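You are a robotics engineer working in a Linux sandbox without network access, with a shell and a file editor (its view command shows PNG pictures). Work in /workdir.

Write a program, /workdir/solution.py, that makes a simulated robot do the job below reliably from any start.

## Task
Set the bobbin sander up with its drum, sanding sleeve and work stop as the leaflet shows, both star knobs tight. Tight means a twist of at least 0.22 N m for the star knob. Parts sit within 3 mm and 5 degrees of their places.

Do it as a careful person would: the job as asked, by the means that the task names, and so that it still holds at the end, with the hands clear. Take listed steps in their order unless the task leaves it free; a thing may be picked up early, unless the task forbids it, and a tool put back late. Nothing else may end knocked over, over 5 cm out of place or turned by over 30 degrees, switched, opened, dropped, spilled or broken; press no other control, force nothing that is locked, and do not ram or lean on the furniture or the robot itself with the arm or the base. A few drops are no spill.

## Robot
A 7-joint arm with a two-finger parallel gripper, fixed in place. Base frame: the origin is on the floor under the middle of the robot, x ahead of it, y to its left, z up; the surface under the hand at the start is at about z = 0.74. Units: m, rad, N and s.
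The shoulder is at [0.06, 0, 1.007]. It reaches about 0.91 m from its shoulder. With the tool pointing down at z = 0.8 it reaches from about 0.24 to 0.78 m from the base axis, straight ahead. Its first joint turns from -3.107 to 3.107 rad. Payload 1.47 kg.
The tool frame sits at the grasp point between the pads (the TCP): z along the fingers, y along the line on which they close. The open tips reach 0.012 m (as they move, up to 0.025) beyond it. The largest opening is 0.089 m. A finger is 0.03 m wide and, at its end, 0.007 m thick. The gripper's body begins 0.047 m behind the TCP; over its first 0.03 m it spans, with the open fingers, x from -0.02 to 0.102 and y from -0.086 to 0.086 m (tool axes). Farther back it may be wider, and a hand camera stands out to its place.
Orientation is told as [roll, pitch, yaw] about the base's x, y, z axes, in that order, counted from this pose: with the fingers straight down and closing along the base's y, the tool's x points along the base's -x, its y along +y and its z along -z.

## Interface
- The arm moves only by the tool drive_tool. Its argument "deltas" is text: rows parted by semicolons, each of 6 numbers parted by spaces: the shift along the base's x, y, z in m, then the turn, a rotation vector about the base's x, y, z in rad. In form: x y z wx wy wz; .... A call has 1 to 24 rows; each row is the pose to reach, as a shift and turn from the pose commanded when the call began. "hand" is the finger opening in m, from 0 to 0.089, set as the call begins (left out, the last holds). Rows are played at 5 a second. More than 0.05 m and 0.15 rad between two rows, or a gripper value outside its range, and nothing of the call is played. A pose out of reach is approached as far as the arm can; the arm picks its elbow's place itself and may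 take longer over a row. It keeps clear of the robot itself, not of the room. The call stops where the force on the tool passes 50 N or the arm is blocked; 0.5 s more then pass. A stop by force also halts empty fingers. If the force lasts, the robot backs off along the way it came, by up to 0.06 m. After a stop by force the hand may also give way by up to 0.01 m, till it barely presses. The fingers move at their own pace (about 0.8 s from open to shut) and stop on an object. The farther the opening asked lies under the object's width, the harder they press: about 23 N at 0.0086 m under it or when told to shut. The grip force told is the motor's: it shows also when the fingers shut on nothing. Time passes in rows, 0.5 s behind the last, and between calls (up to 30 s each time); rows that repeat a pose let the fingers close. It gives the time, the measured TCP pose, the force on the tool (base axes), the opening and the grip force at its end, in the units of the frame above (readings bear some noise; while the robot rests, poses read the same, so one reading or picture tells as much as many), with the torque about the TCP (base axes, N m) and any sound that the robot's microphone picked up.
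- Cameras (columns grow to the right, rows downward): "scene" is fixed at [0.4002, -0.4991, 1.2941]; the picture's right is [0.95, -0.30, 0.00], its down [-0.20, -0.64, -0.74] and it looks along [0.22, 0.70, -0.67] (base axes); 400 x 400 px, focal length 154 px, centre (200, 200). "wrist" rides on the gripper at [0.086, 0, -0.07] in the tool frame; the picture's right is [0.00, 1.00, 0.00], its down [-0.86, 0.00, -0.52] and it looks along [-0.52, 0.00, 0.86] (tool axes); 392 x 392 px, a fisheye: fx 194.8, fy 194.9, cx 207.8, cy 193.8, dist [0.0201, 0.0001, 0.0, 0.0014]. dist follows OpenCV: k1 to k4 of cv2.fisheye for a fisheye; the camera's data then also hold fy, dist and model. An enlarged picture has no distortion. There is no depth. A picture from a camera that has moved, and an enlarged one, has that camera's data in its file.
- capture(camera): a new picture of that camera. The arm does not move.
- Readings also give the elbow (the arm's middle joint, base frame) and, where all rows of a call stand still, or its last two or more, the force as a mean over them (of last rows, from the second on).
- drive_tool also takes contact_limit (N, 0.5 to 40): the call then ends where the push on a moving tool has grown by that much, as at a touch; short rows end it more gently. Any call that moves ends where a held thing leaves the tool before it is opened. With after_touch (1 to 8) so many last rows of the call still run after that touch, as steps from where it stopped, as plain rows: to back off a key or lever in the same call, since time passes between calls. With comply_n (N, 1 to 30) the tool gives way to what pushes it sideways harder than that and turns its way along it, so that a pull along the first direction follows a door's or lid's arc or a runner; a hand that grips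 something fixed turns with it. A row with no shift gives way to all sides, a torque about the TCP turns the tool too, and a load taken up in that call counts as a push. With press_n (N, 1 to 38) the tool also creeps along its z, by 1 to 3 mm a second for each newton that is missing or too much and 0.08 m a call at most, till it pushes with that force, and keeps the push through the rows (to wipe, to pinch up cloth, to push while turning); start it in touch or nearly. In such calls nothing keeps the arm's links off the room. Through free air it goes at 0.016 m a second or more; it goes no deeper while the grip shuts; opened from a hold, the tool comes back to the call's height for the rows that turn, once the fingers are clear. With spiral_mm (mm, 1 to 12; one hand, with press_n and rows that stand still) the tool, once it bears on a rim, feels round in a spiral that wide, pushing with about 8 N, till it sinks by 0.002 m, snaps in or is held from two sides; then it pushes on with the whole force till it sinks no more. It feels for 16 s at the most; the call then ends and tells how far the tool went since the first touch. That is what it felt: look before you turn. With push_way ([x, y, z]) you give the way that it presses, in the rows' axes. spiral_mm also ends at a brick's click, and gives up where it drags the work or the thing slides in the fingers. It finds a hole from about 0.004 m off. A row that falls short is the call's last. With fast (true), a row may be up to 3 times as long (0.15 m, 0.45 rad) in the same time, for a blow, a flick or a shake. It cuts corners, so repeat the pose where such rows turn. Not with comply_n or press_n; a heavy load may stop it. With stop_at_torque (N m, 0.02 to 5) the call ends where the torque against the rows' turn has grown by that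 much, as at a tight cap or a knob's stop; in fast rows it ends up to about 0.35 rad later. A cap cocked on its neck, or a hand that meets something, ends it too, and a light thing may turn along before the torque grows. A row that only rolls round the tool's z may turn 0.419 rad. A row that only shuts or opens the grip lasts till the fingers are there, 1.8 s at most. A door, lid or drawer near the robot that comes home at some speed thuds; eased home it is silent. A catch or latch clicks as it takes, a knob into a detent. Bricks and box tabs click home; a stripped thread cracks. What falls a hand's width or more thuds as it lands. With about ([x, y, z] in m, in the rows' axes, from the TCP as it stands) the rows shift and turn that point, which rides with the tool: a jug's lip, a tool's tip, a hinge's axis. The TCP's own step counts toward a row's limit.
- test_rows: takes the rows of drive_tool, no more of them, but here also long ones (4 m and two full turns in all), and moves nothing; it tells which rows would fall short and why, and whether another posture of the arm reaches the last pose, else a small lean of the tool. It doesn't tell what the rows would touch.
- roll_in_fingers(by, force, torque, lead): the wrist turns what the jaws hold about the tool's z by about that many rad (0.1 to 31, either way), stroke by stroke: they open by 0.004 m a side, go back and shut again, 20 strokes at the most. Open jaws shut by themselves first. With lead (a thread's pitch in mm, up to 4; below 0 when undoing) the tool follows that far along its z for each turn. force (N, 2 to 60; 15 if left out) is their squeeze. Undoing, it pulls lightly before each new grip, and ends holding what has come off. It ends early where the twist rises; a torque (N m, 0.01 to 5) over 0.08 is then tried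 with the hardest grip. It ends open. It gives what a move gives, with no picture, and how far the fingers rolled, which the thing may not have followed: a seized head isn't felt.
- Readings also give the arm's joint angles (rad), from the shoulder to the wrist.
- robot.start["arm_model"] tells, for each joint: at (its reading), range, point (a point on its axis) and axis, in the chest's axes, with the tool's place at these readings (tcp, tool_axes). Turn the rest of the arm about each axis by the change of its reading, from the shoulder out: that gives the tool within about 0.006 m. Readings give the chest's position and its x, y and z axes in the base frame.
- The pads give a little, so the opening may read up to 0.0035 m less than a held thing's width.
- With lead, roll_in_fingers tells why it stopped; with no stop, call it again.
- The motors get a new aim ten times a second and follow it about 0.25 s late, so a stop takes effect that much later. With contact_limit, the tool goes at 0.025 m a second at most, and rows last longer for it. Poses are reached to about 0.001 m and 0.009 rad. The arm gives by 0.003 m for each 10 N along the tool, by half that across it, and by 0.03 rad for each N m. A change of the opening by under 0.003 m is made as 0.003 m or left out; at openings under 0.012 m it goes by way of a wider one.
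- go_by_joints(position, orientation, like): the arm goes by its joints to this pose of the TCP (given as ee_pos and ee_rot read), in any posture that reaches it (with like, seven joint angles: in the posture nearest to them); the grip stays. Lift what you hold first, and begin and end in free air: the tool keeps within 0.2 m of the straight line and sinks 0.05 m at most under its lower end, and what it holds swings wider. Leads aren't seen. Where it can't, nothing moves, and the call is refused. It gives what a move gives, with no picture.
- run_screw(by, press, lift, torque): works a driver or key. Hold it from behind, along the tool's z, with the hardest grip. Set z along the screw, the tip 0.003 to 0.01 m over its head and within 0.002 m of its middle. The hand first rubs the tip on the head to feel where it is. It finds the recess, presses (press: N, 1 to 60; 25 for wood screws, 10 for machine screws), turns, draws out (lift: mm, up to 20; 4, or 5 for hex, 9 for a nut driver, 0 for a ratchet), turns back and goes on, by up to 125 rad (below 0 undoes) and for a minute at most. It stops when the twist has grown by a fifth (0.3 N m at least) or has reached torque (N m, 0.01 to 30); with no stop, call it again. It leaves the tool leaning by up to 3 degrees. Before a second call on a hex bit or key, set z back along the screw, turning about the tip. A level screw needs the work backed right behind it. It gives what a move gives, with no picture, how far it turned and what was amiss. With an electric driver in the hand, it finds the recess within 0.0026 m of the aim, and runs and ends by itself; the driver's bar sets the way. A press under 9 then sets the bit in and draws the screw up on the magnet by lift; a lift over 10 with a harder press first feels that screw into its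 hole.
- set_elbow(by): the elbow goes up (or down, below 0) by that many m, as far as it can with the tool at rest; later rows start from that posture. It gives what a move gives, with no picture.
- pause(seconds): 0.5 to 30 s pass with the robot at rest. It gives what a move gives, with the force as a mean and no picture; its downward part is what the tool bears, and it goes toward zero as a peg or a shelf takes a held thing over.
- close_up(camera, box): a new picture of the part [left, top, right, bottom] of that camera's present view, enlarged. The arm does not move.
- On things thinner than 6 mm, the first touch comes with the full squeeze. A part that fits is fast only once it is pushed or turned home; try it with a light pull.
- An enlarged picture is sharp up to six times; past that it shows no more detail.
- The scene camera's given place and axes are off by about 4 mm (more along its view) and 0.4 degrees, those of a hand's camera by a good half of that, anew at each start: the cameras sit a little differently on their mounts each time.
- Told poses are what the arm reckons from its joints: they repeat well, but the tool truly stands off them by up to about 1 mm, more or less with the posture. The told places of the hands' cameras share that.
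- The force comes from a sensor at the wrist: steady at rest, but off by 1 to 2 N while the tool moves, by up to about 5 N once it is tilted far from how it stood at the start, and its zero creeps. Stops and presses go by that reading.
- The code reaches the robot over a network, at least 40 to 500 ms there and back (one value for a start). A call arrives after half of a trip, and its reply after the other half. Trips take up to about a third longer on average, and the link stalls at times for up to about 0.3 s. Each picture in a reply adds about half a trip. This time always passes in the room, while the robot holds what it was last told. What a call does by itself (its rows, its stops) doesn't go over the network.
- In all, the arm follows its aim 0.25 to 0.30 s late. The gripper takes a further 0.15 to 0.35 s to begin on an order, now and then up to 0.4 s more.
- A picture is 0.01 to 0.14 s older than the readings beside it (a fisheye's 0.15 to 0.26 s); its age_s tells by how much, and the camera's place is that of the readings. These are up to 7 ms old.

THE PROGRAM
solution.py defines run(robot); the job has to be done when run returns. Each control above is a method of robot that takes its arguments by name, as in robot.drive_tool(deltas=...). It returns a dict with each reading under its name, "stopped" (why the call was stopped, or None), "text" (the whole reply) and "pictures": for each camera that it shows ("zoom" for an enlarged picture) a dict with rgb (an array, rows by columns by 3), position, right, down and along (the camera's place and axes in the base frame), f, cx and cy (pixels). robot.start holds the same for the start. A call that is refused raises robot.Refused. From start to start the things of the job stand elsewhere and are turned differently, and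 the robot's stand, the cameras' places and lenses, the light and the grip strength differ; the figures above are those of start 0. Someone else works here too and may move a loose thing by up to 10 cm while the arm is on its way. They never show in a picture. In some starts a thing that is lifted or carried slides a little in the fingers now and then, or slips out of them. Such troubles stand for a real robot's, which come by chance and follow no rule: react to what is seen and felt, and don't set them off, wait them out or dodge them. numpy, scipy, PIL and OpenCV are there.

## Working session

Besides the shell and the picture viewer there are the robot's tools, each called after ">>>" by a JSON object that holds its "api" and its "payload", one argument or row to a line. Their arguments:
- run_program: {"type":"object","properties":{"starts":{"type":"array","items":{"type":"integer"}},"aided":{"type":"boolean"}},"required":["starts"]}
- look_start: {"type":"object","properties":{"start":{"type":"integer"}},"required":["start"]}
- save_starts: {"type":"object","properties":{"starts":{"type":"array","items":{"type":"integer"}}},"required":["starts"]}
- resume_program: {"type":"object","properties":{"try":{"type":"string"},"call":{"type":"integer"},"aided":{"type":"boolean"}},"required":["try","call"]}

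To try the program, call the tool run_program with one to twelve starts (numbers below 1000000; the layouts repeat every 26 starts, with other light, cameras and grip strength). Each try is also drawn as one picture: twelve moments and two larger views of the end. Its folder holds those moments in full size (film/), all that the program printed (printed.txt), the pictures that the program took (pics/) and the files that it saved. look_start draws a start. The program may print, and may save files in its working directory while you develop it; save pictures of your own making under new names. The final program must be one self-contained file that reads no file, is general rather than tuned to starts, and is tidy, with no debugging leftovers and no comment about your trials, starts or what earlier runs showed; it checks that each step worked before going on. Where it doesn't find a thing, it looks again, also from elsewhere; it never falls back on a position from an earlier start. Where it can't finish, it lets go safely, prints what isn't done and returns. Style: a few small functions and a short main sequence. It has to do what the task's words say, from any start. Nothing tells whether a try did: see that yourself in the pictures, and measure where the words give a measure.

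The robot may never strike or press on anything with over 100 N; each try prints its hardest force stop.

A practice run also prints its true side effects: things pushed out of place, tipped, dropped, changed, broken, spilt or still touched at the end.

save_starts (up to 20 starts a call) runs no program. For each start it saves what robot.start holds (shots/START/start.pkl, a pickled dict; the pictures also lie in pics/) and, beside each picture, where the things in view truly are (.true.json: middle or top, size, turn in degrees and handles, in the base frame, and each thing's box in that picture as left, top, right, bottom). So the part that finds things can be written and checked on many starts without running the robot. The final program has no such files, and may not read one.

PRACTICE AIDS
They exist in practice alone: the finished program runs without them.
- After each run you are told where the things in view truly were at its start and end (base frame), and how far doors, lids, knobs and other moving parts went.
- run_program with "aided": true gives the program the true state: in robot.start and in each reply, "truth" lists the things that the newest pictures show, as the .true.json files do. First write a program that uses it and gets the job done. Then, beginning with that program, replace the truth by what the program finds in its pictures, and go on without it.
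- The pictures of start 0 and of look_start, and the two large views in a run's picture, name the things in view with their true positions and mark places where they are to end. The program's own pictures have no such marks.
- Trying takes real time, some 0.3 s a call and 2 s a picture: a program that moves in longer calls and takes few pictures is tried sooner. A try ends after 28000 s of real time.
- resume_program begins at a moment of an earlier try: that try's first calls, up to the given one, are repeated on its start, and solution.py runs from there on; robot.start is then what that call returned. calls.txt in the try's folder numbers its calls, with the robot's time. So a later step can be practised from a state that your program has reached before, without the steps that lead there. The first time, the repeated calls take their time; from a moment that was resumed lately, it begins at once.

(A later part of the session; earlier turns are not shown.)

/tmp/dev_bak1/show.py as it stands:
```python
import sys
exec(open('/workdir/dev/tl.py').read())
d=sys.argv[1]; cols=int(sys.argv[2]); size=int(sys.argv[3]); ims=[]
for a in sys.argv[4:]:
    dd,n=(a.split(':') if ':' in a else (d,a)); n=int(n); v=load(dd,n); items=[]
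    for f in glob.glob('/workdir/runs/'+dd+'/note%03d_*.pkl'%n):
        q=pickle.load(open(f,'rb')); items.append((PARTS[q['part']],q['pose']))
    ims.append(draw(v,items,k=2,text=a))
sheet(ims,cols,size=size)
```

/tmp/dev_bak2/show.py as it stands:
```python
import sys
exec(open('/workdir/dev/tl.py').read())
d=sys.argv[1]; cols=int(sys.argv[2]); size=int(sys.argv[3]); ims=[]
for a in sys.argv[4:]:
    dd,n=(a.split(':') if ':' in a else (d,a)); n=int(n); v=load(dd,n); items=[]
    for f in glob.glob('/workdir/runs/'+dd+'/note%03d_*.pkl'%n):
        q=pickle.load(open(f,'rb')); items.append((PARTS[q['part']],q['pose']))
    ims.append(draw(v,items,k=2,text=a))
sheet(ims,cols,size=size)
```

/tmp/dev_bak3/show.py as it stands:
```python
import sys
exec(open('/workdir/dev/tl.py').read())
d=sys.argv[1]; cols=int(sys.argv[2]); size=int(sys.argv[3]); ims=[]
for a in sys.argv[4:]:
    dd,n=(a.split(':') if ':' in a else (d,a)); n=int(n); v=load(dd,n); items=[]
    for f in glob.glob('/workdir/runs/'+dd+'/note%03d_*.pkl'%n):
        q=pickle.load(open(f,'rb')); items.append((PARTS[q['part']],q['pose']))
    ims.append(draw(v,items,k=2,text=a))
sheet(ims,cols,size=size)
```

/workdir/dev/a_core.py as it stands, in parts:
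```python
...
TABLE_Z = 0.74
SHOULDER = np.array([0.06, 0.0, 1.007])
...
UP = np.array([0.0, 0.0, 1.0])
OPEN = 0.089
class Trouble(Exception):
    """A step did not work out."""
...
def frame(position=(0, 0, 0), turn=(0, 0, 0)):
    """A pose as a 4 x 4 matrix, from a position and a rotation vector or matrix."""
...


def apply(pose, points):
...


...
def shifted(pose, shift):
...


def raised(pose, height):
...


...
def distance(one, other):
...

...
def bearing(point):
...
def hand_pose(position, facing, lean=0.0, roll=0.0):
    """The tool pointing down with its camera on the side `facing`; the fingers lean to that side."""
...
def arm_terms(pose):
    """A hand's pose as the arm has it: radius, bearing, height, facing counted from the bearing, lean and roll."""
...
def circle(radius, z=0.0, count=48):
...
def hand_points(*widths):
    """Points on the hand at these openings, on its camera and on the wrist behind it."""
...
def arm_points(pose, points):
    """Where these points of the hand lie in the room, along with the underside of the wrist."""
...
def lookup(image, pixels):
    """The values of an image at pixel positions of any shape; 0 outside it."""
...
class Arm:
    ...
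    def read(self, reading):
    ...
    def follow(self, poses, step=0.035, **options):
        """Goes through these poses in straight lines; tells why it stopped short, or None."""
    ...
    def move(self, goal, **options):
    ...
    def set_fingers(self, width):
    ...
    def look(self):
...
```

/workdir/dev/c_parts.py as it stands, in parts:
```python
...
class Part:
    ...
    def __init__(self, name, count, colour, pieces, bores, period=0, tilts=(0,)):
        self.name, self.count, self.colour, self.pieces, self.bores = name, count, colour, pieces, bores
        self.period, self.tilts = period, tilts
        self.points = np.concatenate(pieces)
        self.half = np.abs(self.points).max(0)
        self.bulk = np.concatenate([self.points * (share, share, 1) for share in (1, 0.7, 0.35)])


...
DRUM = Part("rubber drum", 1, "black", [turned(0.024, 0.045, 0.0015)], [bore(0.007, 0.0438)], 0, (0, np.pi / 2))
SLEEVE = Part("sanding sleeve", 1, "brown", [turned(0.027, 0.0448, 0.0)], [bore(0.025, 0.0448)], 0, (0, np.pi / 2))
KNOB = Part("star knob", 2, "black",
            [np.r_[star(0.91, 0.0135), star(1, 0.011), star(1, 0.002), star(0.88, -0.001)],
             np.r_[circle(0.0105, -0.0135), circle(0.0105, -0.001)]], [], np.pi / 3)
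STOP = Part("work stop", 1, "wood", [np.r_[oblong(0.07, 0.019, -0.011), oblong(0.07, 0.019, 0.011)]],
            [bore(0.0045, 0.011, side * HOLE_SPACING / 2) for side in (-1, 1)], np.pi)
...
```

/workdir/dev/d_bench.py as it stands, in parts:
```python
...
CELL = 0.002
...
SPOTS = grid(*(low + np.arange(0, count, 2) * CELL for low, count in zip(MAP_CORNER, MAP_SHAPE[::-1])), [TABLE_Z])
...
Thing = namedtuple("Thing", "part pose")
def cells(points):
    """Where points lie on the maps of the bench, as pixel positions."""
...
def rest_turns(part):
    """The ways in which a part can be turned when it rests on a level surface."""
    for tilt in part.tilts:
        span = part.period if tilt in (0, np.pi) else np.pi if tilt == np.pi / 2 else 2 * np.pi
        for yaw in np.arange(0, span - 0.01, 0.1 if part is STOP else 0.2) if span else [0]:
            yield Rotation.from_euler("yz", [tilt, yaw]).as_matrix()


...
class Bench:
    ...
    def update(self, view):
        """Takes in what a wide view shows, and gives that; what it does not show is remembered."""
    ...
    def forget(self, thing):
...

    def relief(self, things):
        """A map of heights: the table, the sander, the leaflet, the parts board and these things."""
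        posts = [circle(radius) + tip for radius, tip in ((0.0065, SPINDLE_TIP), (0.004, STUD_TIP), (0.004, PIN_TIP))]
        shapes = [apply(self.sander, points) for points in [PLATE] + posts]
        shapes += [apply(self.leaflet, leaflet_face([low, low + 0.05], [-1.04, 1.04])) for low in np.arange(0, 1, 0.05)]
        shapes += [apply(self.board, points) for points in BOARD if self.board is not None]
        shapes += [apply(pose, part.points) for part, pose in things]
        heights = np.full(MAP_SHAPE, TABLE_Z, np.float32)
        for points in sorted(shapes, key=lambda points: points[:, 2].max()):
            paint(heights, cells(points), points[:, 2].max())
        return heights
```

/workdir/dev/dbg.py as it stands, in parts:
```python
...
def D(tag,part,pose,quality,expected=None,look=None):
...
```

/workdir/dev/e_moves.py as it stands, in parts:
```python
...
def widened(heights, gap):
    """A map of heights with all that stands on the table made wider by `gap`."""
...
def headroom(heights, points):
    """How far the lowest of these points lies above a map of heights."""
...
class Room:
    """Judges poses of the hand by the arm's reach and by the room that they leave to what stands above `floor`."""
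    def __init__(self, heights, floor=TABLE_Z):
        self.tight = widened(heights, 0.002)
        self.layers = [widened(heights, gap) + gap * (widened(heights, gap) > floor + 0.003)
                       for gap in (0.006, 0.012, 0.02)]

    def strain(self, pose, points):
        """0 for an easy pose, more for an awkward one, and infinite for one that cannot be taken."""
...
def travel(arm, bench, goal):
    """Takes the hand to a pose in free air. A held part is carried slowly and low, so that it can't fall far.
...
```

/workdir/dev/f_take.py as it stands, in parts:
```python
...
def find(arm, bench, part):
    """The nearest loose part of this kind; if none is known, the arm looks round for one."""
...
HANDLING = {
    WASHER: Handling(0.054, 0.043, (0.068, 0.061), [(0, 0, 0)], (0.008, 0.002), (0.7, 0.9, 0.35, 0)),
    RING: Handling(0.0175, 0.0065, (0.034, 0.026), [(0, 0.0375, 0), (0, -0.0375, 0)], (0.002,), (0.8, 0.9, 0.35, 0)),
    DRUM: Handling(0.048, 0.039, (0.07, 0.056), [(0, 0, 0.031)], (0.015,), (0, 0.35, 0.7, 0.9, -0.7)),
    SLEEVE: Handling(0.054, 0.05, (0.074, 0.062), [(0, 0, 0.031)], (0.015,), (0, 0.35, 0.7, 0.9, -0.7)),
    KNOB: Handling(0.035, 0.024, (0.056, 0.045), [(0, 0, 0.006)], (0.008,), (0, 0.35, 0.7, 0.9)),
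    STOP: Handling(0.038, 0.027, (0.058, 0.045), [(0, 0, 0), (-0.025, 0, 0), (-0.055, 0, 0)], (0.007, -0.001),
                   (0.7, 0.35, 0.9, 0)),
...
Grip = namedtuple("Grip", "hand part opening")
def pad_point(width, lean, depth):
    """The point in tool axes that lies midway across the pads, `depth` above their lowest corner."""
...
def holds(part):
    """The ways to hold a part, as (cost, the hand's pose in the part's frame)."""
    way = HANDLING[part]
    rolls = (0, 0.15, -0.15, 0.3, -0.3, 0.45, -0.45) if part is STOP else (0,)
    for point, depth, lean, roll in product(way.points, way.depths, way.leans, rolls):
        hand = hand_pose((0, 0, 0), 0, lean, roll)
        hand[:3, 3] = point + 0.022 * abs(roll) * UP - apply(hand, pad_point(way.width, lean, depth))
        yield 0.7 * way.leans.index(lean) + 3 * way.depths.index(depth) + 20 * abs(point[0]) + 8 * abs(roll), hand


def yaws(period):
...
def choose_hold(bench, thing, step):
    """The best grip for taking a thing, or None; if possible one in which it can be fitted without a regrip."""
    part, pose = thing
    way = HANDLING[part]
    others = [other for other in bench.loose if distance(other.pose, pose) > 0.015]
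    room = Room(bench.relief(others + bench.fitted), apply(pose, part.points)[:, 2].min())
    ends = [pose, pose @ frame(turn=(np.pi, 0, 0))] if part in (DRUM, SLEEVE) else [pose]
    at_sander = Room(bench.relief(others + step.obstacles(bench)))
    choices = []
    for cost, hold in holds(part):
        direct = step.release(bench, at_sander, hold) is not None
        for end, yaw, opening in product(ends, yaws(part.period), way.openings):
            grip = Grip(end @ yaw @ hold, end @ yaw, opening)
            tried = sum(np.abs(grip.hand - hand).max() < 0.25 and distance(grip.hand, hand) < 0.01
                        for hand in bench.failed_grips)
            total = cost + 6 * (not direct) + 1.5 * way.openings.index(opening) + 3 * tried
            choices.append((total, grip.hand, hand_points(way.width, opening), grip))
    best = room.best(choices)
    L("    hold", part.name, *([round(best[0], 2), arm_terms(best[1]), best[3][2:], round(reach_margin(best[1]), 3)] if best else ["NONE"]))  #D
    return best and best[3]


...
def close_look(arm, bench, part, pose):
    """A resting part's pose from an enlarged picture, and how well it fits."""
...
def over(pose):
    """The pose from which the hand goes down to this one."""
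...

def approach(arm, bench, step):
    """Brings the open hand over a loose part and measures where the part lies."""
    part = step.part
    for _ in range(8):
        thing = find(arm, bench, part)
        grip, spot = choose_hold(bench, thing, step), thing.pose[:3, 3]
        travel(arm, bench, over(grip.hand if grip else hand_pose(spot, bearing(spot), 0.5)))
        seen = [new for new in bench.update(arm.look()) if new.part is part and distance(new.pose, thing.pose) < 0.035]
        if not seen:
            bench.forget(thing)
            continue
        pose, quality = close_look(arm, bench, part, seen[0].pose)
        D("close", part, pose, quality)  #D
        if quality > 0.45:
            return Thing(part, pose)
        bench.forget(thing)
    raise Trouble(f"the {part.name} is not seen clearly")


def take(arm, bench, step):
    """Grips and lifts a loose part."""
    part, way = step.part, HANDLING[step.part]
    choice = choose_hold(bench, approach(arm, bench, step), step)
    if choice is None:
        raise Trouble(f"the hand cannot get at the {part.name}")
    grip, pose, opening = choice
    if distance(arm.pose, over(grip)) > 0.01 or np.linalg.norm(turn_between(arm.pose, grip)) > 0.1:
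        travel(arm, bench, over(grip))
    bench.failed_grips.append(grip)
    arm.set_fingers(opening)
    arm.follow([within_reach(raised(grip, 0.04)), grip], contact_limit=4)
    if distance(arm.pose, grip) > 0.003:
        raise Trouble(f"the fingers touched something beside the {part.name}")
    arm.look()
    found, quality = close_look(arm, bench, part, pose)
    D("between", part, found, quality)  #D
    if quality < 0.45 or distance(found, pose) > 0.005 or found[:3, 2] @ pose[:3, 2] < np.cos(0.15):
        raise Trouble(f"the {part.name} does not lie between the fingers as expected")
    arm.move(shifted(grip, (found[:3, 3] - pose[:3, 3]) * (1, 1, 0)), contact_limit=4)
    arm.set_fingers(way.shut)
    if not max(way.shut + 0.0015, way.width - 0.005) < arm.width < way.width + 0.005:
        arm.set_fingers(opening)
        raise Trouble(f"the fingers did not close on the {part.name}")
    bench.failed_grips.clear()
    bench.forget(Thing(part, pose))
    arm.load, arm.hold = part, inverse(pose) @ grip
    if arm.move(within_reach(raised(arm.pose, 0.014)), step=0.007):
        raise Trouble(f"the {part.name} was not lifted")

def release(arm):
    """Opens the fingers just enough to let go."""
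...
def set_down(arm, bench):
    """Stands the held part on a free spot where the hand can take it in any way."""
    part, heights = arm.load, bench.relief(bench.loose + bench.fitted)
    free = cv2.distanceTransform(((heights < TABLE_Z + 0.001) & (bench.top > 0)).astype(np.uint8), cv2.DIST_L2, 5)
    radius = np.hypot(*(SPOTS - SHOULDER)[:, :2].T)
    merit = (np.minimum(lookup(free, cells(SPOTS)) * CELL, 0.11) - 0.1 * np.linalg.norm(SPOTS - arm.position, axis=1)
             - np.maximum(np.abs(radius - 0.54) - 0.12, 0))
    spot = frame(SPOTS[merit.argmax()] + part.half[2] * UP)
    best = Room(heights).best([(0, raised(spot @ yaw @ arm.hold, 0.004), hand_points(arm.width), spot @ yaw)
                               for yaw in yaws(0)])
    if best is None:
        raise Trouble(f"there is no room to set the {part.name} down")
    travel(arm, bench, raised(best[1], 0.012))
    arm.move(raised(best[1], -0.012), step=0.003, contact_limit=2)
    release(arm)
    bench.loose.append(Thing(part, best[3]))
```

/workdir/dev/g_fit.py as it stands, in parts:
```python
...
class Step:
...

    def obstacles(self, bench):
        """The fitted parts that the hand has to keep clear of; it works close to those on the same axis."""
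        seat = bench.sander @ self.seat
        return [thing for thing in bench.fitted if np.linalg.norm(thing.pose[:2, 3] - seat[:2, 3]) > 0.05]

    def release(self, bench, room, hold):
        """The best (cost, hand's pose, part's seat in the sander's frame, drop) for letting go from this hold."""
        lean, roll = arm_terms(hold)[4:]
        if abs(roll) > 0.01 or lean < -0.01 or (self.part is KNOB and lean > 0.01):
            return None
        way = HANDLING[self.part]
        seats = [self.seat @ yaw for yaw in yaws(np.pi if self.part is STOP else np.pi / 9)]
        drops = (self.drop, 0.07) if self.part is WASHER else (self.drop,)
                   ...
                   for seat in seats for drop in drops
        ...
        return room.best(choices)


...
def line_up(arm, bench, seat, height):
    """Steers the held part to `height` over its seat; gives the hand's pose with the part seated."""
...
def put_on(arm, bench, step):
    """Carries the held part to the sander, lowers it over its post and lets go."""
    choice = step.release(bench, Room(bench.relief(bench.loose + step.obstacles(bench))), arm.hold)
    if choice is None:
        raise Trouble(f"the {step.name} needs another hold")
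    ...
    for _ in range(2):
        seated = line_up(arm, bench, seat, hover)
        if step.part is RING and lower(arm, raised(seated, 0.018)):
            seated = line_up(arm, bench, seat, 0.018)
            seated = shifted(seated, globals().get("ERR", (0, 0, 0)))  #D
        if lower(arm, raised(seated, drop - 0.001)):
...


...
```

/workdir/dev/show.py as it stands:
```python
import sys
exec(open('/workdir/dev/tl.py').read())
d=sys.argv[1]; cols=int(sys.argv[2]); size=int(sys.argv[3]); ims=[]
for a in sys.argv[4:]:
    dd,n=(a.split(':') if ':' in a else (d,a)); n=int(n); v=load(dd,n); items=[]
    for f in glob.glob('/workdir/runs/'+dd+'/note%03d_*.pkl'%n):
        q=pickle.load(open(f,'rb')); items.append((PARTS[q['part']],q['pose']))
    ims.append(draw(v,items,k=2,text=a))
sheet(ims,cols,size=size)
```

```bash
cd /workdir; python3 - <<'E'
def sub(f,a,b):
    s=open('dev/'+f).read(); assert s.count(a)==1,(f,a); open('dev/'+f,'w').write(s.replace(a,b))
sub('c_parts.py','''        self.bulk = np.concatenate([self.points * (share, share, 1) for share in (1, 0.7, 0.35)])
''','''        bulk = np.concatenate([self.points * (x, y, 1) for x, y in product((1, 0.66, 0.33, 0), (1, 0.5))])
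        self.bulk = bulk[::len(bulk) // 400 * 2 + 1]
''')
sub('c_parts.py','''circle(0.0105, -0.001)]], [], np.pi / 3)''','''circle(0.0105, -0.001)]], [], np.pi / 3, (0, 1.13))''')
sub('d_bench.py','''        span = part.period if tilt in (0, np.pi) else np.pi if tilt == np.pi / 2 else 2 * np.pi
''','''        span = part.period if tilt == 0 else 2 * np.pi if part is KNOB else np.pi
''')
sub('d_bench.py','''Rotation.from_euler("yz", [tilt, yaw])''','''Rotation.from_euler("zyz", [part.period / 2 if tilt else 0, tilt, yaw])''')
sub('d_bench.py','''    def relief(self, things):''','''    def others(self, thing):
        """All parts but this one."""
        return [other for other in self.loose + self.fitted if distance(other.pose, thing.pose) > 0.015]

    def clearance(self, things):
        """A map of how far each spot of the bare table lies from its edge and from all that stands on it."""
        bare = (self.relief(things) < TABLE_Z + 0.001) & (self.top > 0)
        return CELL * cv2.distanceTransform(bare.astype(np.uint8), cv2.DIST_L2, 5)

    def relief(self, things):''')
sub('f_take.py','''    rolls = (0, 0.15, -0.15, 0.3, -0.3, 0.45, -0.45) if part is STOP else (0,)
    for point, depth, lean, roll in product(way.points, way.depths, way.leans, rolls):
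        hand = hand_pose((0, 0, 0), 0, lean, roll)
        hand[:3, 3] = point + 0.022 * abs(roll) * UP - apply(hand, pad_point(way.width, lean, depth))
        yield 0.7 * way.leans.index(lean) + 3 * way.depths.index(depth) + 20 * abs(point[0]) + 8 * abs(roll), hand
''','''    for point, depth, lean in product(way.points, way.depths, way.leans):
        hand = hand_pose((0, 0, 0), 0, lean)
        hand[:3, 3] = point - apply(hand, pad_point(way.width, lean, depth))
        yield 0.7 * way.leans.index(lean) + 3 * way.depths.index(depth) + 20 * abs(point[0]), hand
''')
sub('f_take.py','''(0, 0.35, 0.7, 0.9)),
    STOP''','''(0, 0.35, 0.7, 0.9, -0.5)),
    STOP''')
sub('f_take.py','''    others = [other for other in bench.loose if distance(other.pose, pose) > 0.015]
    room = Room(bench.relief(others + bench.fitted), apply(pose, part.points)[:, 2].min())
    ends = [pose, pose @ frame(turn=(np.pi, 0, 0))] if part in (DRUM, SLEEVE) else [pose]
    at_sander = Room(bench.relief(others + step.obstacles(bench)))
    choices = []
    for cost, hold in holds(part):
        direct = step.release(bench, at_sander, hold) is not None
        for end, yaw, opening in product(ends, yaws(part.period), way.openings):
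            grip = Grip(end @ yaw @ hold, end @ yaw, opening)
''','''    room = Room(bench.relief(bench.others(thing)), apply(pose, part.points)[:, 2].min())
    at_sander = step.room(bench, bench.others(thing))
    ends = [pose, pose @ frame(turn=(np.pi, 0, 0))] if part in (DRUM, SLEEVE) else [pose]
    sides = [end @ yaw for end in ends for yaw in yaws(part.period if pose[2, 2] > 0.8 else 0)]
    sides = [side for side in sides if abs(side[2, 1]) < min(abs(other[2, 1]) for other in sides) + 0.12]
    choices = []
    for cost, hold in holds(part):
        direct = step.release(bench, at_sander, hold) is not None
        for side, opening in product(sides, way.openings):
            grip = Grip(side @ hold, side, opening)
''')
s=open('dev/f_take.py').read()
a=s.index('def approach'); b=s.index('def take(')
s=s[:a]+'''def vantage(bench, thing, step):
    """A pose from which a loose part is seen well; if possible, the one over its grip."""
    grip, spot = choose_hold(bench, thing, step), thing.pose[:3, 3]
    if grip and arm_terms(grip.hand)[4] > -0.3:
        return over(grip.hand)
    poses = [over(hand_pose(spot, bearing(spot) + facing, 0.5)) for facing in np.linspace(-2.4, 2.4, 9)]
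    best = Room(bench.relief(bench.fitted)).best([(0, pose, hand_points(OPEN)) for pose in poses])
    return best[1] if best else raised(poses[4], 0.1)


def approach(arm, bench, step):
    """Brings the open hand over a loose part and measures where the part lies."""
    part = step.part
    for _ in range(6):
        thing = find(arm, bench, part)
        travel(arm, bench, vantage(bench, thing, step))
        seen = [new for new in bench.update(arm.look()) if new.part is part and distance(new.pose, thing.pose) < 0.035]
        if seen:
            pose, quality = close_look(arm, bench, part, seen[0].pose)
            D("close", part, pose, quality)  #D
            if quality > 0.45:
                return Thing(part, pose)
        bench.forget(thing)
    raise Trouble(f"the {part.name} is not seen clearly")


def drag_clear(arm, bench, thing):
    """Presses the shut fingers on a part that is hemmed in, and draws it a little way onto free table."""
    points, clearance = apply(thing.pose, thing.part.bulk), bench.clearance(bench.others(thing))
    way = max(circle(0.03, count=24), key=lambda way: sum(
        np.minimum(lookup(clearance, cells(points + share * way)), 0.03).mean() for share in (0.5, 1)))
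    top = np.r_[apply(thing.pose, HANDLING[thing.part].points[0])[:2], points[:, 2].max()]
    hands = [hand_pose((0, 0, 0), facing, lean) for facing in np.arange(12) * np.pi / 6 for lean in (0, 0.7)]
    hands = [shifted(hand, top - apply(hand, pad_point(0, arm_terms(hand)[4], 0))) for hand in hands]
    room = Room(bench.relief(bench.others(thing)))
    best = room.best([(arm_terms(hand)[4] + room.strain(shifted(hand, way + 0.003 * UP), hand_points(0)),
                       raised(hand, 0.003), hand_points(0)) for hand in hands])
    if best is None:
        raise Trouble(f"the hand cannot get at the {thing.part.name}")
    travel(arm, bench, over(best[1]))
    arm.set_fingers(0)
    arm.follow([raised(best[1], 0.01), raised(best[1], -0.008)], step=0.01, contact_limit=4)
    arm.move(shifted(arm.pose, way), step=0.003, press_n=6, push_way=[0, 0, -1])
    arm.move(raised(arm.pose, 0.02))


'''+s[b:]
open('dev/f_take.py','w').write(s)
sub('f_take.py','''    choice = choose_hold(bench, approach(arm, bench, step), step)
    if choice is None:
        raise Trouble(f"the hand cannot get at the {part.name}")
''','''    thing = approach(arm, bench, step)
    choice = choose_hold(bench, thing, step)
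    if choice is None or len(bench.failed_grips) > 2:
        bench.failed_grips.clear()
        drag_clear(arm, bench, thing)
        raise Trouble(f"the {part.name} had to be drawn clear")
''')
sub('f_take.py','way.width + 0.005:','way.width + 0.007:')
sub('f_take.py','''    part, heights = arm.load, bench.relief(bench.loose + bench.fitted)
    free = cv2.distanceTransform(((heights < TABLE_Z + 0.001) & (bench.top > 0)).astype(np.uint8), cv2.DIST_L2, 5)
    radius = np.hypot(*(SPOTS - SHOULDER)[:, :2].T)
    merit = (np.minimum(lookup(free, cells(SPOTS)) * CELL, 0.11) - 0.1 * np.linalg.norm(SPOTS - arm.position, axis=1)
             - np.maximum(np.abs(radius - 0.54) - 0.12, 0))
    spot = frame(SPOTS[merit.argmax()] + part.half[2] * UP)
    best = Room(heights).best([(0, raised(spot @ yaw @ arm.hold, 0.004), hand_points(arm.width), spot @ yaw)
                               for yaw in yaws(0)])
''','''    part, things = arm.load, bench.loose + bench.fitted
    radius = np.hypot(*(SPOTS - SHOULDER)[:, :2].T)
    merit = (np.minimum(lookup(bench.clearance(things), cells(SPOTS)), 0.11)
             - 0.1 * np.linalg.norm(SPOTS - arm.position, axis=1) - np.maximum(np.abs(radius - 0.54) - 0.12, 0))
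    spot = frame(SPOTS[merit.argmax()] + part.half[2] * UP)
    best = Room(bench.relief(things)).best([(0, raised(spot @ yaw @ arm.hold, 0.004), hand_points(arm.width), spot @ yaw)
                                            for yaw in yaws(0)])
''')
sub('g_fit.py','''    def obstacles(self, bench):
        """The fitted parts that the hand has to keep clear of; it works close to those on the same axis."""
        seat = bench.sander @ self.seat
        return [thing for thing in bench.fitted if np.linalg.norm(thing.pose[:2, 3] - seat[:2, 3]) > 0.05]
''','''    def room(self, bench, things):
        """The room that these things leave the hand at the seat; it works close to those on the same axis."""
        seat = bench.sander @ self.seat
        return Room(bench.relief([thing for thing in things if np.linalg.norm((thing.pose - seat)[:2, 3]) > 0.05]))
''')
sub('g_fit.py','''        lean, roll = arm_terms(hold)[4:]
        if abs(roll) > 0.01 or lean < -0.01 or (self.part is KNOB and lean > 0.01):
''','''        lean = arm_terms(hold)[4]
        if lean < -0.01 or (self.part is KNOB and lean > 0.01):
''')
sub('g_fit.py','''    choice = step.release(bench, Room(bench.relief(bench.loose + step.obstacles(bench))), arm.hold)
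''','''    room = step.room(bench, bench.loose + bench.fitted)
    choice = step.release(bench, room, arm.hold)
''')
sub('g_fit.py','''        seated = line_up(arm, bench, seat, hover)
''','''        seated = line_up(arm, bench, seat, hover)
        if headroom(room.heights, arm_points(raised(seated, drop + 0.006), hand_points(arm.width))) < 0:
            raise Trouble(f"the {step.name} has slid too far in the fingers")
''')
sub('e_moves.py','''        self.tight = widened(heights, 0.002)''','''        self.heights, self.tight = heights, widened(heights, 0.002)''')
E
grep -n "roll" dev/[a-g]_*.py | grep -v roll_in; dev/build.sh ex6.py; grep -n "STEP work stop" -B3 -A2 runs/020_start14/log.txt | cut -c1-100; echo "RUN='020_start9';DONE=2;COUNT=1" > dev/params.txt
```

```text
dev/a_core.py:74:def hand_pose(position, facing, lean=0.0, roll=0.0):
dev/a_core.py:76:    return frame(position, Rotation.from_euler("xyz", [roll, lean, facing + np.pi]).as_matrix() @ DOWN)
dev/a_core.py:80:    """A hand's pose as the arm has it: radius, bearing, height, facing counted from the bearing, lean and roll."""
dev/a_core.py:81:    roll, lean, yaw = Rotation.from_matrix(pose[:3, :3] @ DOWN).as_euler("xyz")
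dev/a_core.py:83:    return np.array([np.hypot(*(pose[:2, 3] - SHOULDER[:2])), angle, pose[2, 3], wrap(yaw + np.pi - angle), lean, roll])
dev/a_core.py:86:def arm_pose(radius, angle, height, facing=0.0, lean=0.0, roll=0.0):
dev/a_core.py:88:    return hand_pose(position, angle + facing, lean, roll)
dev/d_bench.py:84:    sides = np.roll(outline, -1, 1) - outline
1486 ../solution.py
605-  #427 close_up
606-    check star knob @427 [0.6046 0.0096 0.8644] q=0.64 tilt=[ 0. -0.] off=[ 0.4 -0.3  0.2] rot=[
607-    colour 1.0
608:STEP work stop
609-    hold work stop 13.3 [ 0.6322 -0.2778  0.7877  0.207   0.35   -0.45  ] (0.058,) 0.132
610-  #428 drive {'hand': 0.089, 'n': 15} t=865.0 p=[0.6685, -0.1732, 0.8869] r=[-0.445, 0.344, 3.07
```

>>> {"api": "resume_program", "payload": {
  "try": "020_start9",
  "call": 125,
  "aided": true
}}

```text
start 9: the program ran to its end; ended at 583 s after 184 calls; force stops 0; side effects: none; picture: runs/021_start9/film.png
truly, at the start (base frame, m): drum washer middle [0.423, 0.42, 0.765], turned -111.0 degrees; throat ring middle [0.497, 0.344, 0.766], turned -111.0 degrees; rubber drum middle [0.412, -0.108, 0.785], turned 93.0 degrees; sanding sleeve middle [0.682, -0.099, 0.785], turned 153.0 degrees; drum washer middle [0.39, 0.338, 0.765], turned -111.0 degrees; work stop middle [0.544, -0.09, 0.751], turned 77.0 degrees; star knob middle [0.582, -0.172, 0.753], turned -9.0 degrees; star knob middle [0.362, 0.071, 0.753], turned -122.0 degrees
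truly, at the end (base frame, m): drum washer middle [0.423, 0.42, 0.765], turned -111.0 degrees; throat ring middle [0.555, 0.11, 0.762], turned -82.0 degrees; rubber drum middle [0.554, 0.11, 0.801], turned -55.0 degrees; sanding sleeve middle [0.682, -0.099, 0.785], turned 153.0 degrees; drum washer middle [0.555, 0.11, 0.753], turned -144.0 degrees; work stop middle [0.544, -0.09, 0.751], turned 77.0 degrees; star knob middle [0.582, -0.172, 0.753], turned -9.0 degrees; star knob middle [0.362, 0.071, 0.753], turned -122.0 degrees; leaflet middle [0.776, 0.187, 0.873], turned -94.0 degrees; parts board middle [0.457, 0.36, 0.753], turned -111.0 degrees
Trying again, as the rubber drum had to be drawn clear.
Trying again, as the arm stopped on its way: it fell short.
Trying again, as the rubber drum had to be drawn clear.
Trying again, as the arm stopped on its way: it fell short.
Trying again, as the rubber drum needs another hold.
```

```bash
cd /workdir; sed 's/ T=\[[^]]*\]//; s/ mean force.*\]//; s/contact_limit/cl/' runs/021_start9/log.txt | grep -v 'pause\|capture\|close_up\|spot \(work\|star\|wash\|sand\)\|NOTE \(thr\|drum w\)' | cut -c1-250 | head -90
```

```text
S [0.554  0.1099 0.7647] 0.17820999173493318 errors [ 0.   0.   0.   0.   0.   0.   0.  -3.  -1.6  3.1  3.1  0.9 -2.8] board [0.4548 0.3605]
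STEP rubber drum
  #1 drive {'hand': 0.089, 'n': 10} t=251.1 p=[0.4889, -0.1651, 1.0604] r=[-0.004, 0.442, 2.767] F=[0.2, -0.8, 0.1] w=0.0889 g=0.0 J=[-0.2, -0.4, -0.2, 2.3, -0.1, 0.8, 0.1] 
    spot rubber drum [ 0.4087 -0.0279  0.764 ] 0.0 0.82 0.88 True
    hold rubber drum 2.1 [ 0.3573 -0.1992  0.7685 -1.3361 -0.6708  0.    ] (0.07,) 0.299
  #5 drive {'hand': 0.089, 'n': 18} t=263.3 p=[0.4088, -0.0278, 0.8777] r=[0.002, 0.503, 1.862] F=[0.3, -0.9, 0.1] w=0.0889 g=0.1 J=[-0.4, -0.4, 0.6, 2.7, -0.5, 0.7, 1.8] 
    spot rubber drum [ 0.4089 -0.0274  0.7638] -0.0 0.95 0.98 True
    close rubber drum @8 [ 0.4087 -0.0269  0.7621] q=0.99 tilt=[-2.  57.3] | true [0.41, -0.027, 0.764] tilt 90 yaw -178.0 err=[-1.3  0.1 -1.9]
    hold rubber drum NONE
  #9 drive {'hand': 0.089, 'n': 16} t=271.4 p=[0.4079, 0.0038, 0.8731] r=[0.0, 0.005, -3.142] F=[0.3, -1.1, 0.2] w=0.0889 g=0.1 J=[0.1, -0.3, -0.1, 2.6, -0.0, 0.8, 0.0] 
  #10 drive {'hand': 0, 'n': 6} t=274.4 p=[0.4078, 0.0037, 0.873] r=[0.0, 0.005, 3.142] F=[0.2, -1.1, 0.2] w=0.0 g=22.3 J=[0.1, -0.3, -0.1, 2.6, -0.0, 0.8, 0.0]
  #11 drive {'cl': 4, 'n': 7} t=278.0 p=[0.4075, 0.0041, 0.8119] r=[0.0, -0.003, 3.142] F=[0.2, -1.0, 0.1] w=0.0 g=22.3 J=[0.1, -0.1, -0.1, 2.7, -0.0, 0.6, 0.0] stopped in row 7: CONTACT
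  #12 drive {'press_n': 6, 'push_way': [0, 0, -1], 'n': 11} t=280.9 p=[0.3793, 0.0035, 0.8097] r=[0.001, 0.003, 3.138] F=[1.1, -2.7, 3.6] w=0.0 g=22.5 J=[0.1, -0.2, -0.1, 2.8, -0.0, 0.6, 0.0] 
  #13 drive {'n': 1} t=281.9 p=[0.3768, 0.0041, 0.8277] r=[0.0, -0.004, 3.142] F=[0.0, -0.8, 0.1] w=0.0 g=22.6 J=[0.1, -0.3, -0.1, 2.8, -0.0, 0.6, 0.0] 
TROUBLE the rubber drum had to be drawn clear
    NOTE rubber drum [0.393, -0.028, 0.763] tilt 90
    NOTE star knob [0.362, 0.071, 0.753] tilt 0
    NOTE rubber drum [0.393, -0.028, 0.763] tilt 90
    NOTE star knob [0.362, 0.071, 0.753] tilt 0
  #19 drive {'n': 2} t=287.6 p=[0.3775, 0.0042, 0.87] r=[0.0, -0.002, 3.142] F=[0.3, -1.3, 0.5] w=0.0 g=22.5 J=[0.1, -0.4, -0.1, 2.7, -0.0, 0.8, 0.0] 
  #20 drive {'hand': 0.089, 'n': 15} t=291.3 p=[0.5537, 0.1098, 0.9295] r=[0.004, -0.004, -2.922] F=[0.0, -0.9, 0.0] w=0.0889 g=0.0 J=[0.2, 0.2, 0.0, 2.0, -0.0, 1.0, 0.0] 
    check rubber drum @23 [0.5566 0.1105 0.8027] q=0.19 tilt=[-0.3 -0.1] off=[2.4 0.7 2.1] rot=[ 0.1 -0.3  0. ] | true [0.393, -0.028, 0.763] tilt 90 yaw -178.0 err=[163.6 138.5  39.7]
    colour 0.1
  #24 drive {'hand': 0.089, 'n': 8} t=295.7 p=[0.5543, 0.1095, 0.9297] r=[-0.004, 0.0, -2.323] F=[-0.2, -0.7, -0.1] w=0.0889 g=0.1 J=[0.1, 0.2, 0.1, 2.0, -0.0, 1.0, -0.6] 
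    check rubber drum @27 [0.5562 0.1118 0.8029] q=0.19 tilt=[-0.3 -0.2] off=[1.9 2.2 2.2] rot=[ 0.2 -0.3  0. ] | true [0.393, -0.028, 0.763] tilt 90 yaw -178.0 err=[163.2 139.8  39.9]
    colour 0.06
    hold rubber drum 8.8 [ 0.3578 -0.2003  0.7689  1.8114  0.8707  0.    ] (0.07,) 0.269
  #28 drive {'hand': 0.089, 'n': 20} t=304.1 p=[0.4267, -0.0592, 0.8849] r=[0.008, 0.791, -1.597] F=[0.1, -0.4, -0.1] w=0.0889 g=0.0 J=[-0.2, 0.1, -0.3, 2.3, 0.7, 1.3, -2.5] 
  #29 drive {'hand': 0.089, 'n': 3} t=305.4 p=[0.4115, -0.0712, 0.8766] r=[-0.009, 0.871, -1.541] F=[-0.2, -0.7, 0.3] w=0.0889 g=0.0 J=[-0.3, 0.2, -0.4, 2.2, 0.7, 1.4, -2.6] 
    spot rubber drum [ 0.3923 -0.0279  0.7639] -0.0 0.89 0.81 True
    close rubber drum @32 [ 0.392  -0.0278  0.7625] q=0.96 tilt=[-2.2 57.3] | true [0.393, -0.028, 0.763] tilt 90 yaw -178.0 err=[-1.   0.2 -0.5]
    hold rubber drum 10.3 [ 0.3307  0.0485  0.7678 -1.585   0.8677 -0.0059] (0.056,) 0.332
  #33 drive {'hand': 0.089, 'n': 20} t=314.1 p=[0.4022, -0.0219, 0.8775] r=[-0.004, 0.871, 3.04] F=[0.3, -1.6, 0.2] w=0.0889 g=0.0 J=[-0.4, -0.5, 0.6, 2.9, 2.8, 0.1, -2.5] 
  #34 drive {'hand': 0.089, 'n': 17} t=315.4 p=[0.4015, -0.0175, 0.8772] r=[-0.007, 0.864, 2.862] F=[0.4, -0.5, 0.0] w=0.0889 g=0.1 J=[-0.7, -0.6, 0.9, 2.8, 3.0, 0.0, -2.4] out of reach, approached as far as the arm can: row 3 (row 3: the arm would m
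TROUBLE the arm stopped on its way: it fell short
    NOTE rubber drum [0.393, -0.028, 0.763] tilt 90
    NOTE star knob [0.362, 0.071, 0.753] tilt 0
    NOTE rubber drum [0.393, -0.028, 0.763] tilt 90
    NOTE star knob [0.362, 0.071, 0.753] tilt 0
  #40 drive {'hand': 0.089, 'n': 15} t=320.9 p=[0.4014, -0.0176, 0.8799] r=[-0.007, 0.862, 2.864] F=[0.4, -0.6, 0.2] w=0.0889 g=0.0 J=[-0.6, -0.6, 0.9, 2.8, 3.0, 0.0, -2.4] out of reach, approached as far as the arm can: row 1 (row 1: the arm would m
  #41 drive {'hand': 0.089, 'n': 17} t=325.1 p=[0.5538, 0.1103, 0.9298] r=[-0.003, 0.004, -2.92] F=[-0.1, -1.0, 0.1] w=0.0889 g=0.0 J=[-0.2, 0.8, 0.8, 1.2, 2.6, -1.4, -2.8] 
    check rubber drum @44 [0.5575 0.1106 0.8034] q=0.18 tilt=[-0.3 -0.1] off=[2.5 0.8 2.3] rot=[ 0.1 -0.3 -0. ] | true [0.393, -0.028, 0.763] tilt 90 yaw -178.0 err=[164.5 138.6  40.4]
    colour 0.11
  #45 drive {'hand': 0.089, 'n': 10} t=330.0 p=[0.4993, 0.098, 1.0994] r=[0.003, 0.7, -2.925] F=[0.1, -0.6, -0.1] w=0.0889 g=0.1 J=[-1.7, 0.4, 2.3, 1.9, 2.5, -0.8, -2.6] 
  #46 go_by {} t=335.3 p=[0.4698, 0.0915, 1.0996] r=[0.003, 0.348, -2.92] F=[0.3, -0.9, 0.1] w=0.0889 g=0.1 J=[0.2, -0.5, 0.0, 2.2, 0.0, 1.0, -0.0] 
  #47 drive {'hand': 0.089, 'n': 11} t=338.3 p=[0.5548, 0.1098, 0.9307] r=[-0.003, 0.003, -2.324] F=[0.0, -1.1, 0.2] w=0.0889 g=0.0 J=[0.3, 0.2, -0.1, 2.0, 0.0, 1.0, -0.6] 
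    check rubber drum @51 [0.5563 0.1118 0.8033] q=0.19 tilt=[-0.3 -0.2] off=[2.  2.  2.6] rot=[ 0.2 -0.3  0. ] | true [0.393, -0.028, 0.763] tilt 90 yaw -178.0 err=[163.3 139.8  40.3]
    colour 0.05
    hold rubber drum 2.1 [ 0.3414 -0.2085  0.7684 -1.3215 -0.6707  0.    ] (0.07,) 0.311
  #52 drive {'hand': 0.089, 'n': 20} t=347.7 p=[0.4232, -0.0108, 0.889] r=[-0.002, 0.414, 2.224] F=[0.5, -0.7, 0.0] w=0.0889 g=0.0 J=[-0.1, -0.4, 0.2, 2.7, -0.5, 0.6, 1.4] 
  #53 drive {'hand': 0.089, 'n': 5} t=349.5 p=[0.3923, -0.0282, 0.8779] r=[-0.004, 0.499, 1.852] F=[0.3, -0.9, 0.1] w=0.0889 g=0.0 J=[-0.2, -0.4, 0.4, 2.7, -0.5, 0.8, 1.8] 
    spot rubber drum [ 0.3916 -0.0281  0.7637] -0.0 0.99 1.0 True
    close rubber drum @57 [ 0.3912 -0.0275  0.7615] q=1.00 tilt=[-2.  57.2] | true [0.393, -0.028, 0.763] tilt 90 yaw -178.0 err=[-1.8  0.5 -1.5]
    hold rubber drum NONE
  #58 drive {'hand': 0.089, 'n': 16} t=359.5 p=[0.3898, 0.003, 0.8738] r=[0.003, 0.004, -3.138] F=[0.3, -1.0, -0.1] w=0.0889 g=0.0 J=[0.3, -0.4, -0.3, 2.7, -0.1, 0.8, 0.1] 
  #59 drive {'hand': 0, 'n': 6} t=362.5 p=[0.3898, 0.0029, 0.8739] r=[0.003, 0.004, -3.138] F=[0.2, -1.1, 0.0] w=0.0 g=21.8 J=[0.3, -0.4, -0.3, 2.7, -0.1, 0.8, 0.1]
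  #60 drive {'cl': 4, 'n': 8} t=366.2 p=[0.3899, 0.0032, 0.8102] r=[0.004, -0.005, 3.141] F=[0.3, -0.8, -0.1] w=0.0 g=21.5 J=[0.3, -0.2, -0.3, 2.7, -0.1, 0.6, 0.1] stopped in row 8: CONTACT
  #61 drive {'press_n': 6, 'push_way': [0, 0, -1], 'n': 11} t=369.1 p=[0.3624, 0.0035, 0.8096] r=[0.003, 0.003, 3.138] F=[1.0, -2.4, 5.7] w=0.0 g=21.8 J=[0.3, -0.3, -0.3, 2.8, -0.1, 0.6, 0.1] 
  #62 drive {'n': 1} t=370.1 p=[0.3595, 0.0035, 0.8271] r=[0.003, -0.003, 3.14] F=[0.2, -0.9, -0.5] w=0.0 g=21.0 J=[0.3, -0.3, -0.3, 2.8, -0.1, 0.7, 0.1] 
TROUBLE the rubber drum had to be drawn clear
    NOTE rubber drum [0.38, -0.028, 0.764] tilt 90
    NOTE star knob [0.362, 0.071, 0.753] tilt 0
    NOTE rubber drum [0.38, -0.028, 0.764] tilt 90
    NOTE star knob [0.362, 0.071, 0.753] tilt 0
  #68 drive {'n': 2} t=375.8 p=[0.3595, 0.0033, 0.8689] r=[0.003, -0.003, 3.14] F=[0.1, -1.2, -0.4] w=0.0 g=21.7 J=[0.2, -0.5, -0.2, 2.8, -0.1, 0.8, 0.1] 
  #69 drive {'hand': 0.089, 'n': 15} t=380.6 p=[0.5547, 0.1106, 0.9297] r=[0.002, -0.002, -2.925] F=[0.3, -0.7, -0.3] w=0.0889 g=0.0 J=[0.4, 0.2, -0.2, 2.0, 0.0, 1.0, -0.0] 
    check rubber drum @73 [0.5565 0.1103 0.8027] q=0.20 tilt=[-0.3 -0.1] off=[2.5 0.7 2. ] rot=[ 0.1 -0.3  0. ] | true [0.38, -0.028, 0.764] tilt 90 yaw -178.0 err=[176.5 138.3  38.7]
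    colour 0.11
  #74 drive {'hand': 0.089, 'n': 9} t=386.5 p=[0.5541, 0.1102, 0.9294] r=[-0.005, 0.002, -2.316] F=[0.0, -1.1, -0.1] w=0.0889 g=0.1 J=[0.3, 0.2, -0.1, 2.0, 0.0, 1.0, -0.6] 
    check rubber drum @77 [0.5559 0.112  0.803 ] q=0.19 tilt=[-0.3 -0.2] off=[1.8 2.2 2.2] rot=[ 0.2 -0.3  0. ] | true [0.38, -0.028, 0.764] tilt 90 yaw -178.0 err=[175.9 140.   39. ]
    colour 0.05
    hold rubber drum 8.8 [ 0.341  -0.2126  0.7689  1.8225  0.8706  0.    ] (0.07,) 0.282
  #78 drive {'hand': 0.089, 'n': 20} t=394.5 p=[0.4188, -0.0566, 0.8871] r=[0.002, 0.756, -1.639] F=[0.0, -0.4, 0.0] w=0.0889 g=0.1 J=[0.0, 0.0, -0.6, 2.4, 0.7, 1.3, -2.4] 
  #79 drive {'hand': 0.089, 'n': 4} t=396.1 p=[0.3938, -0.0712, 0.8774] r=[0.004, 0.867, -1.526] F=[-0.1, -0.5, -0.2] w=0.0889 g=0.1 J=[-0.0, 0.1, -0.6, 2.3, 0.7, 1.4, -2.6] 
    spot rubber drum [ 0.3796 -0.0281  0.764 ] -0.0 0.88 0.83 True
    close rubber drum @82 [ 0.3792 -0.0279  0.7629] q=0.98 tilt=[-2.  57.2] | true [0.38, -0.028, 0.764] tilt 90 yaw -178.0 err=[-0.8  0.1 -1.1]
    hold rubber drum 8.8 [ 0.3179  0.0497  0.769  -1.6144  0.8473 -0.0368] (0.07,) 0.348
  #83 drive {'hand': 0.089, 'n': 20} t=405.7 p=[0.3877, -0.0228, 0.878] r=[-0.03, 0.862, 3.021] F=[0.3, -0.4, 0.2] w=0.0889 g=0.0 J=[-0.3, -0.6, 0.4, 2.9, 2.8, 0.1, -2.5] 
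  #84 drive {'hand': 0.089, 'n': 17} t=407.0 p=[0.3875, -0.0182, 0.8781] r=[-0.014, 0.852, 2.892] F=[0.4, -0.5, -0.1] w=0.0889 g=0.1 J=[-0.5, -0.6, 0.7, 2.9, 3.0, 0.0, -2.5] out of reach, approached as far as the arm can: row 3 (row 3: the arm would 
TROUBLE the arm stopped on its way: it fell short
    NOTE rubber drum [0.38, -0.028, 0.764] tilt 90
    NOTE star knob [0.362, 0.071, 0.753] tilt 0
    NOTE rubber drum [0.38, -0.028, 0.764] tilt 90
    NOTE star knob [0.362, 0.071, 0.753] tilt 0
  #89 drive {'hand': 0.089, 'n': 10} t=411.2 p=[0.3875, -0.0183, 0.878] r=[-0.014, 0.852, 2.892] F=[0.3, -0.3, 0.0] w=0.0889 g=0.1 J=[-0.5, -0.6, 0.7, 2.9, 3.0, 0.0, -2.5] stops so far: 1 stopped in row 1: the arm was blocked (arm near the robot's bo
  #90 drive {'hand': 0.089, 'n': 18} t=415.6 p=[0.5537, 0.1101, 0.9292] r=[-0.003, -0.003, -2.922] F=[0.2, -0.9, 0.1] w=0.0889 g=0.1 J=[-0.1, 0.8, 0.6, 1.1, 2.7, -1.3, -2.9] stops so far: 1
    check rubber drum @93 [0.5572 0.1105 0.8022] q=0.19 tilt=[-0.3 -0. ] off=[2.2 0.8 1.1] rot=[ 0.  -0.3  0. ] | true [0.38, -0.028, 0.764] tilt 90 yaw -178.0 err=[177.2 138.5  38.2]
    colour 0.14
  #94 drive {'hand': 0.089, 'n': 10} t=420.5 p=[0.4987, 0.098, 1.1002] r=[0.002, 0.705, -2.922] F=[0.2, -0.5, -0.1] w=0.0889 g=0.1 J=[-1.7, 0.4, 2.3, 1.9, 2.5, -0.8, -2.5] stops so far: 1
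  #95 go_by {} t=425.3 p=[0.4704, 0.0912, 1.0998] r=[-0.003, 0.349, -2.92] F=[0.2, -0.5, 0.1] w=0.0889 g=0.1 J=[0.2, -0.5, 0.0, 2.2, 0.0, 1.0, -0.0] stops so far: 1
```

```bash
cd /workdir; sed 's/ T=\[[^]]*\]//; s/ mean force.*\]//; s/contact_limit/cl/; s/ J=\[[^]]*\]//; s/ stops so far: 1//' runs/021_start9/log.txt | grep -v 'pause\|capture\|close_up\|spot \|NOTE \(thr\|drum w\|star\)\|colour\|check' | cut -c1-200 | tail -n +64 | head -42; ls runs/021_start9/pic1[1-4]*.pkl | sed 's/.*pic//; s/.pkl//' | tr '\n' ' '
```

```text
  #96 drive {'hand': 0.089, 'n': 11} t=428.3 p=[0.5537, 0.1107, 0.9304] r=[0.002, 0.0, -2.323] F=[0.2, -0.8, 0.3] w=0.0889 g=0.1
    hold rubber drum 2.1 [ 0.3293 -0.2168  0.7685 -1.3076 -0.6708  0.    ] (0.07,) 0.321
  #101 drive {'hand': 0.089, 'n': 20} t=437.8 p=[0.4134, -0.0121, 0.8888] r=[0.005, 0.413, 2.22] F=[1.0, 0.0, -0.5] w=0.0889 g=0.1
  #102 drive {'hand': 0.089, 'n': 5} t=439.6 p=[0.3785, -0.0283, 0.8788] r=[-0.005, 0.501, 1.85] F=[0.9, -0.7, -0.1] w=0.0889 g=0.0
    close rubber drum @105 [ 0.3784 -0.028   0.7625] q=1.00 tilt=[-2.1 57.3] | true [0.38, -0.028, 0.764] tilt 90 yaw -178.0 err=[-1.6 -0.  -1.5]
    hold rubber drum 8.8 [ 0.3171  0.0495  0.7683 -1.6011  0.8558 -0.022 ] (0.07,) 0.346
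  #106 drive {'hand': 0.089, 'n': 8} t=445.7 p=[0.3771, 0.0156, 0.8772] r=[-0.021, 0.857, 1.595] F=[0.6, -0.6, -0.5] w=0.0889 g=0.2
  #107 drive {'hand': 0.07, 'n': 6} t=448.3 p=[0.3771, 0.0156, 0.8773] r=[-0.021, 0.857, 1.595] F=[0.4, -1.0, -0.5] w=0.07 g=0.1
  #108 drive {'cl': 4, 'n': 4} t=453.4 p=[0.3767, 0.016, 0.7686] r=[-0.023, 0.857, 1.585] F=[0.7, -0.8, -0.3] w=0.07 g=0.0
    between rubber drum @112 [ 0.3792 -0.0277  0.7637] q=0.98 tilt=[-2.2 57.3] | true [0.38, -0.028, 0.764] tilt 90 yaw -178.0 err=[-0.8  0.3 -0.3]
  #113 drive {'cl': 4, 'n': 1} t=457.9 p=[0.3778, 0.0158, 0.7684] r=[-0.021, 0.857, 1.587] F=[0.5, -0.8, -0.4] w=0.07 g=0.1
  #114 drive {'hand': 0.039, 'n': 6} t=460.3 p=[0.3779, 0.016, 0.7685] r=[-0.021, 0.857, 1.595] F=[0.5, -1.3, 0.2] w=0.0441 g=15.6
  #115 drive {'n': 3} t=461.7 p=[0.3775, 0.0156, 0.7821] r=[-0.021, 0.855, 1.595] F=[0.8, -1.1, -2.1] w=0.0441 g=15.8
TROUBLE the rubber drum needs another hold
    NOTE rubber drum [0.38, -0.029, 0.777] tilt 90
    NOTE rubber drum [0.38, -0.029, 0.777] tilt 90
  #121 drive {'cl': 10, 'n': 20} t=474.3 p=[0.4324, -0.1263, 0.8439] r=[-0.007, -0.241, 2.313] F=[0.3, -0.9, -1.9] w=0.0441 g=16.6
  #122 drive {'cl': 10, 'n': 9} t=478.1 p=[0.437, -0.1981, 0.8453] r=[0.007, -0.696, 2.613] F=[0.1, -0.7, -2.2] w=0.0441 g=16.0
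  #123 drive {'cl': 2, 'n': 9} t=480.4 p=[0.4368, -0.1985, 0.8302] r=[-0.005, -0.7, 2.62] F=[0.0, -0.8, -0.8] w=0.0444 g=16.2 stopped in row 8: CONTACT
  #124 drive {'hand': 0.0534, 'n': 6} t=482.9 p=[0.4369, -0.1985, 0.8302] r=[-0.005, -0.702, 2.62] F=[0.0, -1.0, -0.4] w=0.0539 g=0.0
  #125 drive {'n': 2} t=484.2 p=[0.4368, -0.1985, 0.8724] r=[-0.005, -0.7, 2.62] F=[0.0, -1.0, -0.4] w=0.0539 g=0.0
  #126 drive {'hand': 0.089, 'n': 20} t=489.0 p=[0.5513, 0.0605, 0.9212] r=[0.002, -0.096, -3.021] F=[-0.2, -1.0, -0.4] w=0.0889 g=0.1
  #127 drive {'hand': 0.089, 'n': 4} t=490.5 p=[0.5542, 0.1103, 0.929] r=[0.001, -0.004, -2.925] F=[0.0, -1.0, -0.2] w=0.0889 g=0.1
  #131 drive {'hand': 0.089, 'n': 9} t=495.3 p=[0.5534, 0.11, 0.9301] r=[0.002, 0.0, -2.321] F=[0.0, -0.8, -0.3] w=0.0889 g=0.1
    hold rubber drum 0.0 [ 0.4205 -0.4849  0.8239 -0.0387  0.      0.    ] (0.07,) 0.298
  #135 drive {'hand': 0.089, 'n': 20} t=503.6 p=[0.4598, -0.1638, 0.8834] r=[0.0, 0.005, 2.801] F=[-0.2, -0.8, -0.6] w=0.0889 g=0.0
  #136 drive {'hand': 0.089, 'n': 4} t=505.2 p=[0.4321, -0.1966, 0.873] r=[-0.004, -0.003, 2.623] F=[0.0, -0.7, -0.4] w=0.0889 g=0.0
    close rubber drum @140 [ 0.4327 -0.1956  0.785 ] q=0.94 tilt=[-0.  0.] | true [0.434, -0.196, 0.785] tilt 180 yaw -105.0 err=[-1.3  0.4  0. ]
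    hold rubber drum 0.0 [ 0.4209 -0.4832  0.8239 -0.0404  0.0007 -0.    ] (0.07,) 0.298
  #141 drive {'hand': 0.07, 'n': 6} t=512.2 p=[0.4322, -0.1963, 0.8731] r=[-0.002, -0.003, 2.619] F=[0.0, -0.5, -0.5] w=0.07 g=0.1
  #142 drive {'cl': 4, 'n': 3} t=514.9 p=[0.4326, -0.1952, 0.824] r=[-0.004, -0.005, 2.619] F=[0.1, -0.6, -0.3] w=0.07 g=0.1
    between rubber drum @146 [ 0.4325 -0.1955  0.785 ] q=0.91 tilt=[-0.  0.] | true [0.434, -0.196, 0.785] tilt 180 yaw -105.0 err=[-1.5  0.5  0. ]
  #147 drive {'cl': 4, 'n': 1} t=519.2 p=[0.4326, -0.1956, 0.8243] r=[0.005, 0.0, 2.62] F=[-0.3, -0.8, -0.1] w=0.07 g=0.1
  #148 drive {'hand': 0.039, 'n': 6} t=521.8 p=[0.4329, -0.1957, 0.8245] r=[0.005, 0.0, 2.62] F=[-0.7, -0.8, 2.5] w=0.0444 g=16.3
  #149 drive {'n': 3} t=523.2 p=[0.4325, -0.1958, 0.8379] r=[0.005, 0.0, 2.62] F=[-0.1, -0.5, -1.9] w=0.0441 g=16.6
  #150 drive {'cl': 10, 'n': 20} t=537.8 p=[0.549, 0.0506, 0.9311] r=[0.004, 0.001, -2.938] F=[-0.2, -0.3, -2.2] w=0.0441 g=15.9
  #151 drive {'cl': 10, 'n': 5} t=542.1 p=[0.5543, 0.1093, 0.958] r=[-0.003, 0.003, -2.789] F=[0.3, -0.5, -1.9] w=0.0441 g=16.2
    held rubber drum @154 [0.5559 0.1102 0.9197] q=0.78 tilt=[ 0.2 -0.4] off=[1.8 0.2 0.5] rot=[ 0.3  0.1 -0. ] | true [0.555, 0.11, 0.919] tilt 179 yaw -55.0 err=[0.9 0.2 0.7]
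    line_up 1.83 0.009 [ 0.3163 -0.6294  1.3703]
  #155 drive {'cl': 4, 'n': 1} t=545.4 p=[0.5532, 0.1085, 0.9583] r=[0.003, -0.002, -2.791] F=[-0.1, -0.6, -1.9] w=0.0441 g=15.8
    held rubber drum @158 [0.5547 0.1092 0.9197] q=0.69 tilt=[0.2 0. ] off=[-0.2  0.1 -0.1] rot=[-0.1 -0.1  0. ] | true [0.554, 0.109, 0.919] tilt 180 yaw -55.0 err=[0.7 0.2 0.7]
    line_up 0.51 0.005 [ 0.1905 -0.6069  0.981 ]
111 112 118 120 129 130 133 134 139 140 145 146 
```

```bash
cd /workdir; python3 dev/show.py 020_start10 4 420 221 222 231 288
```

```text
(no output)
```

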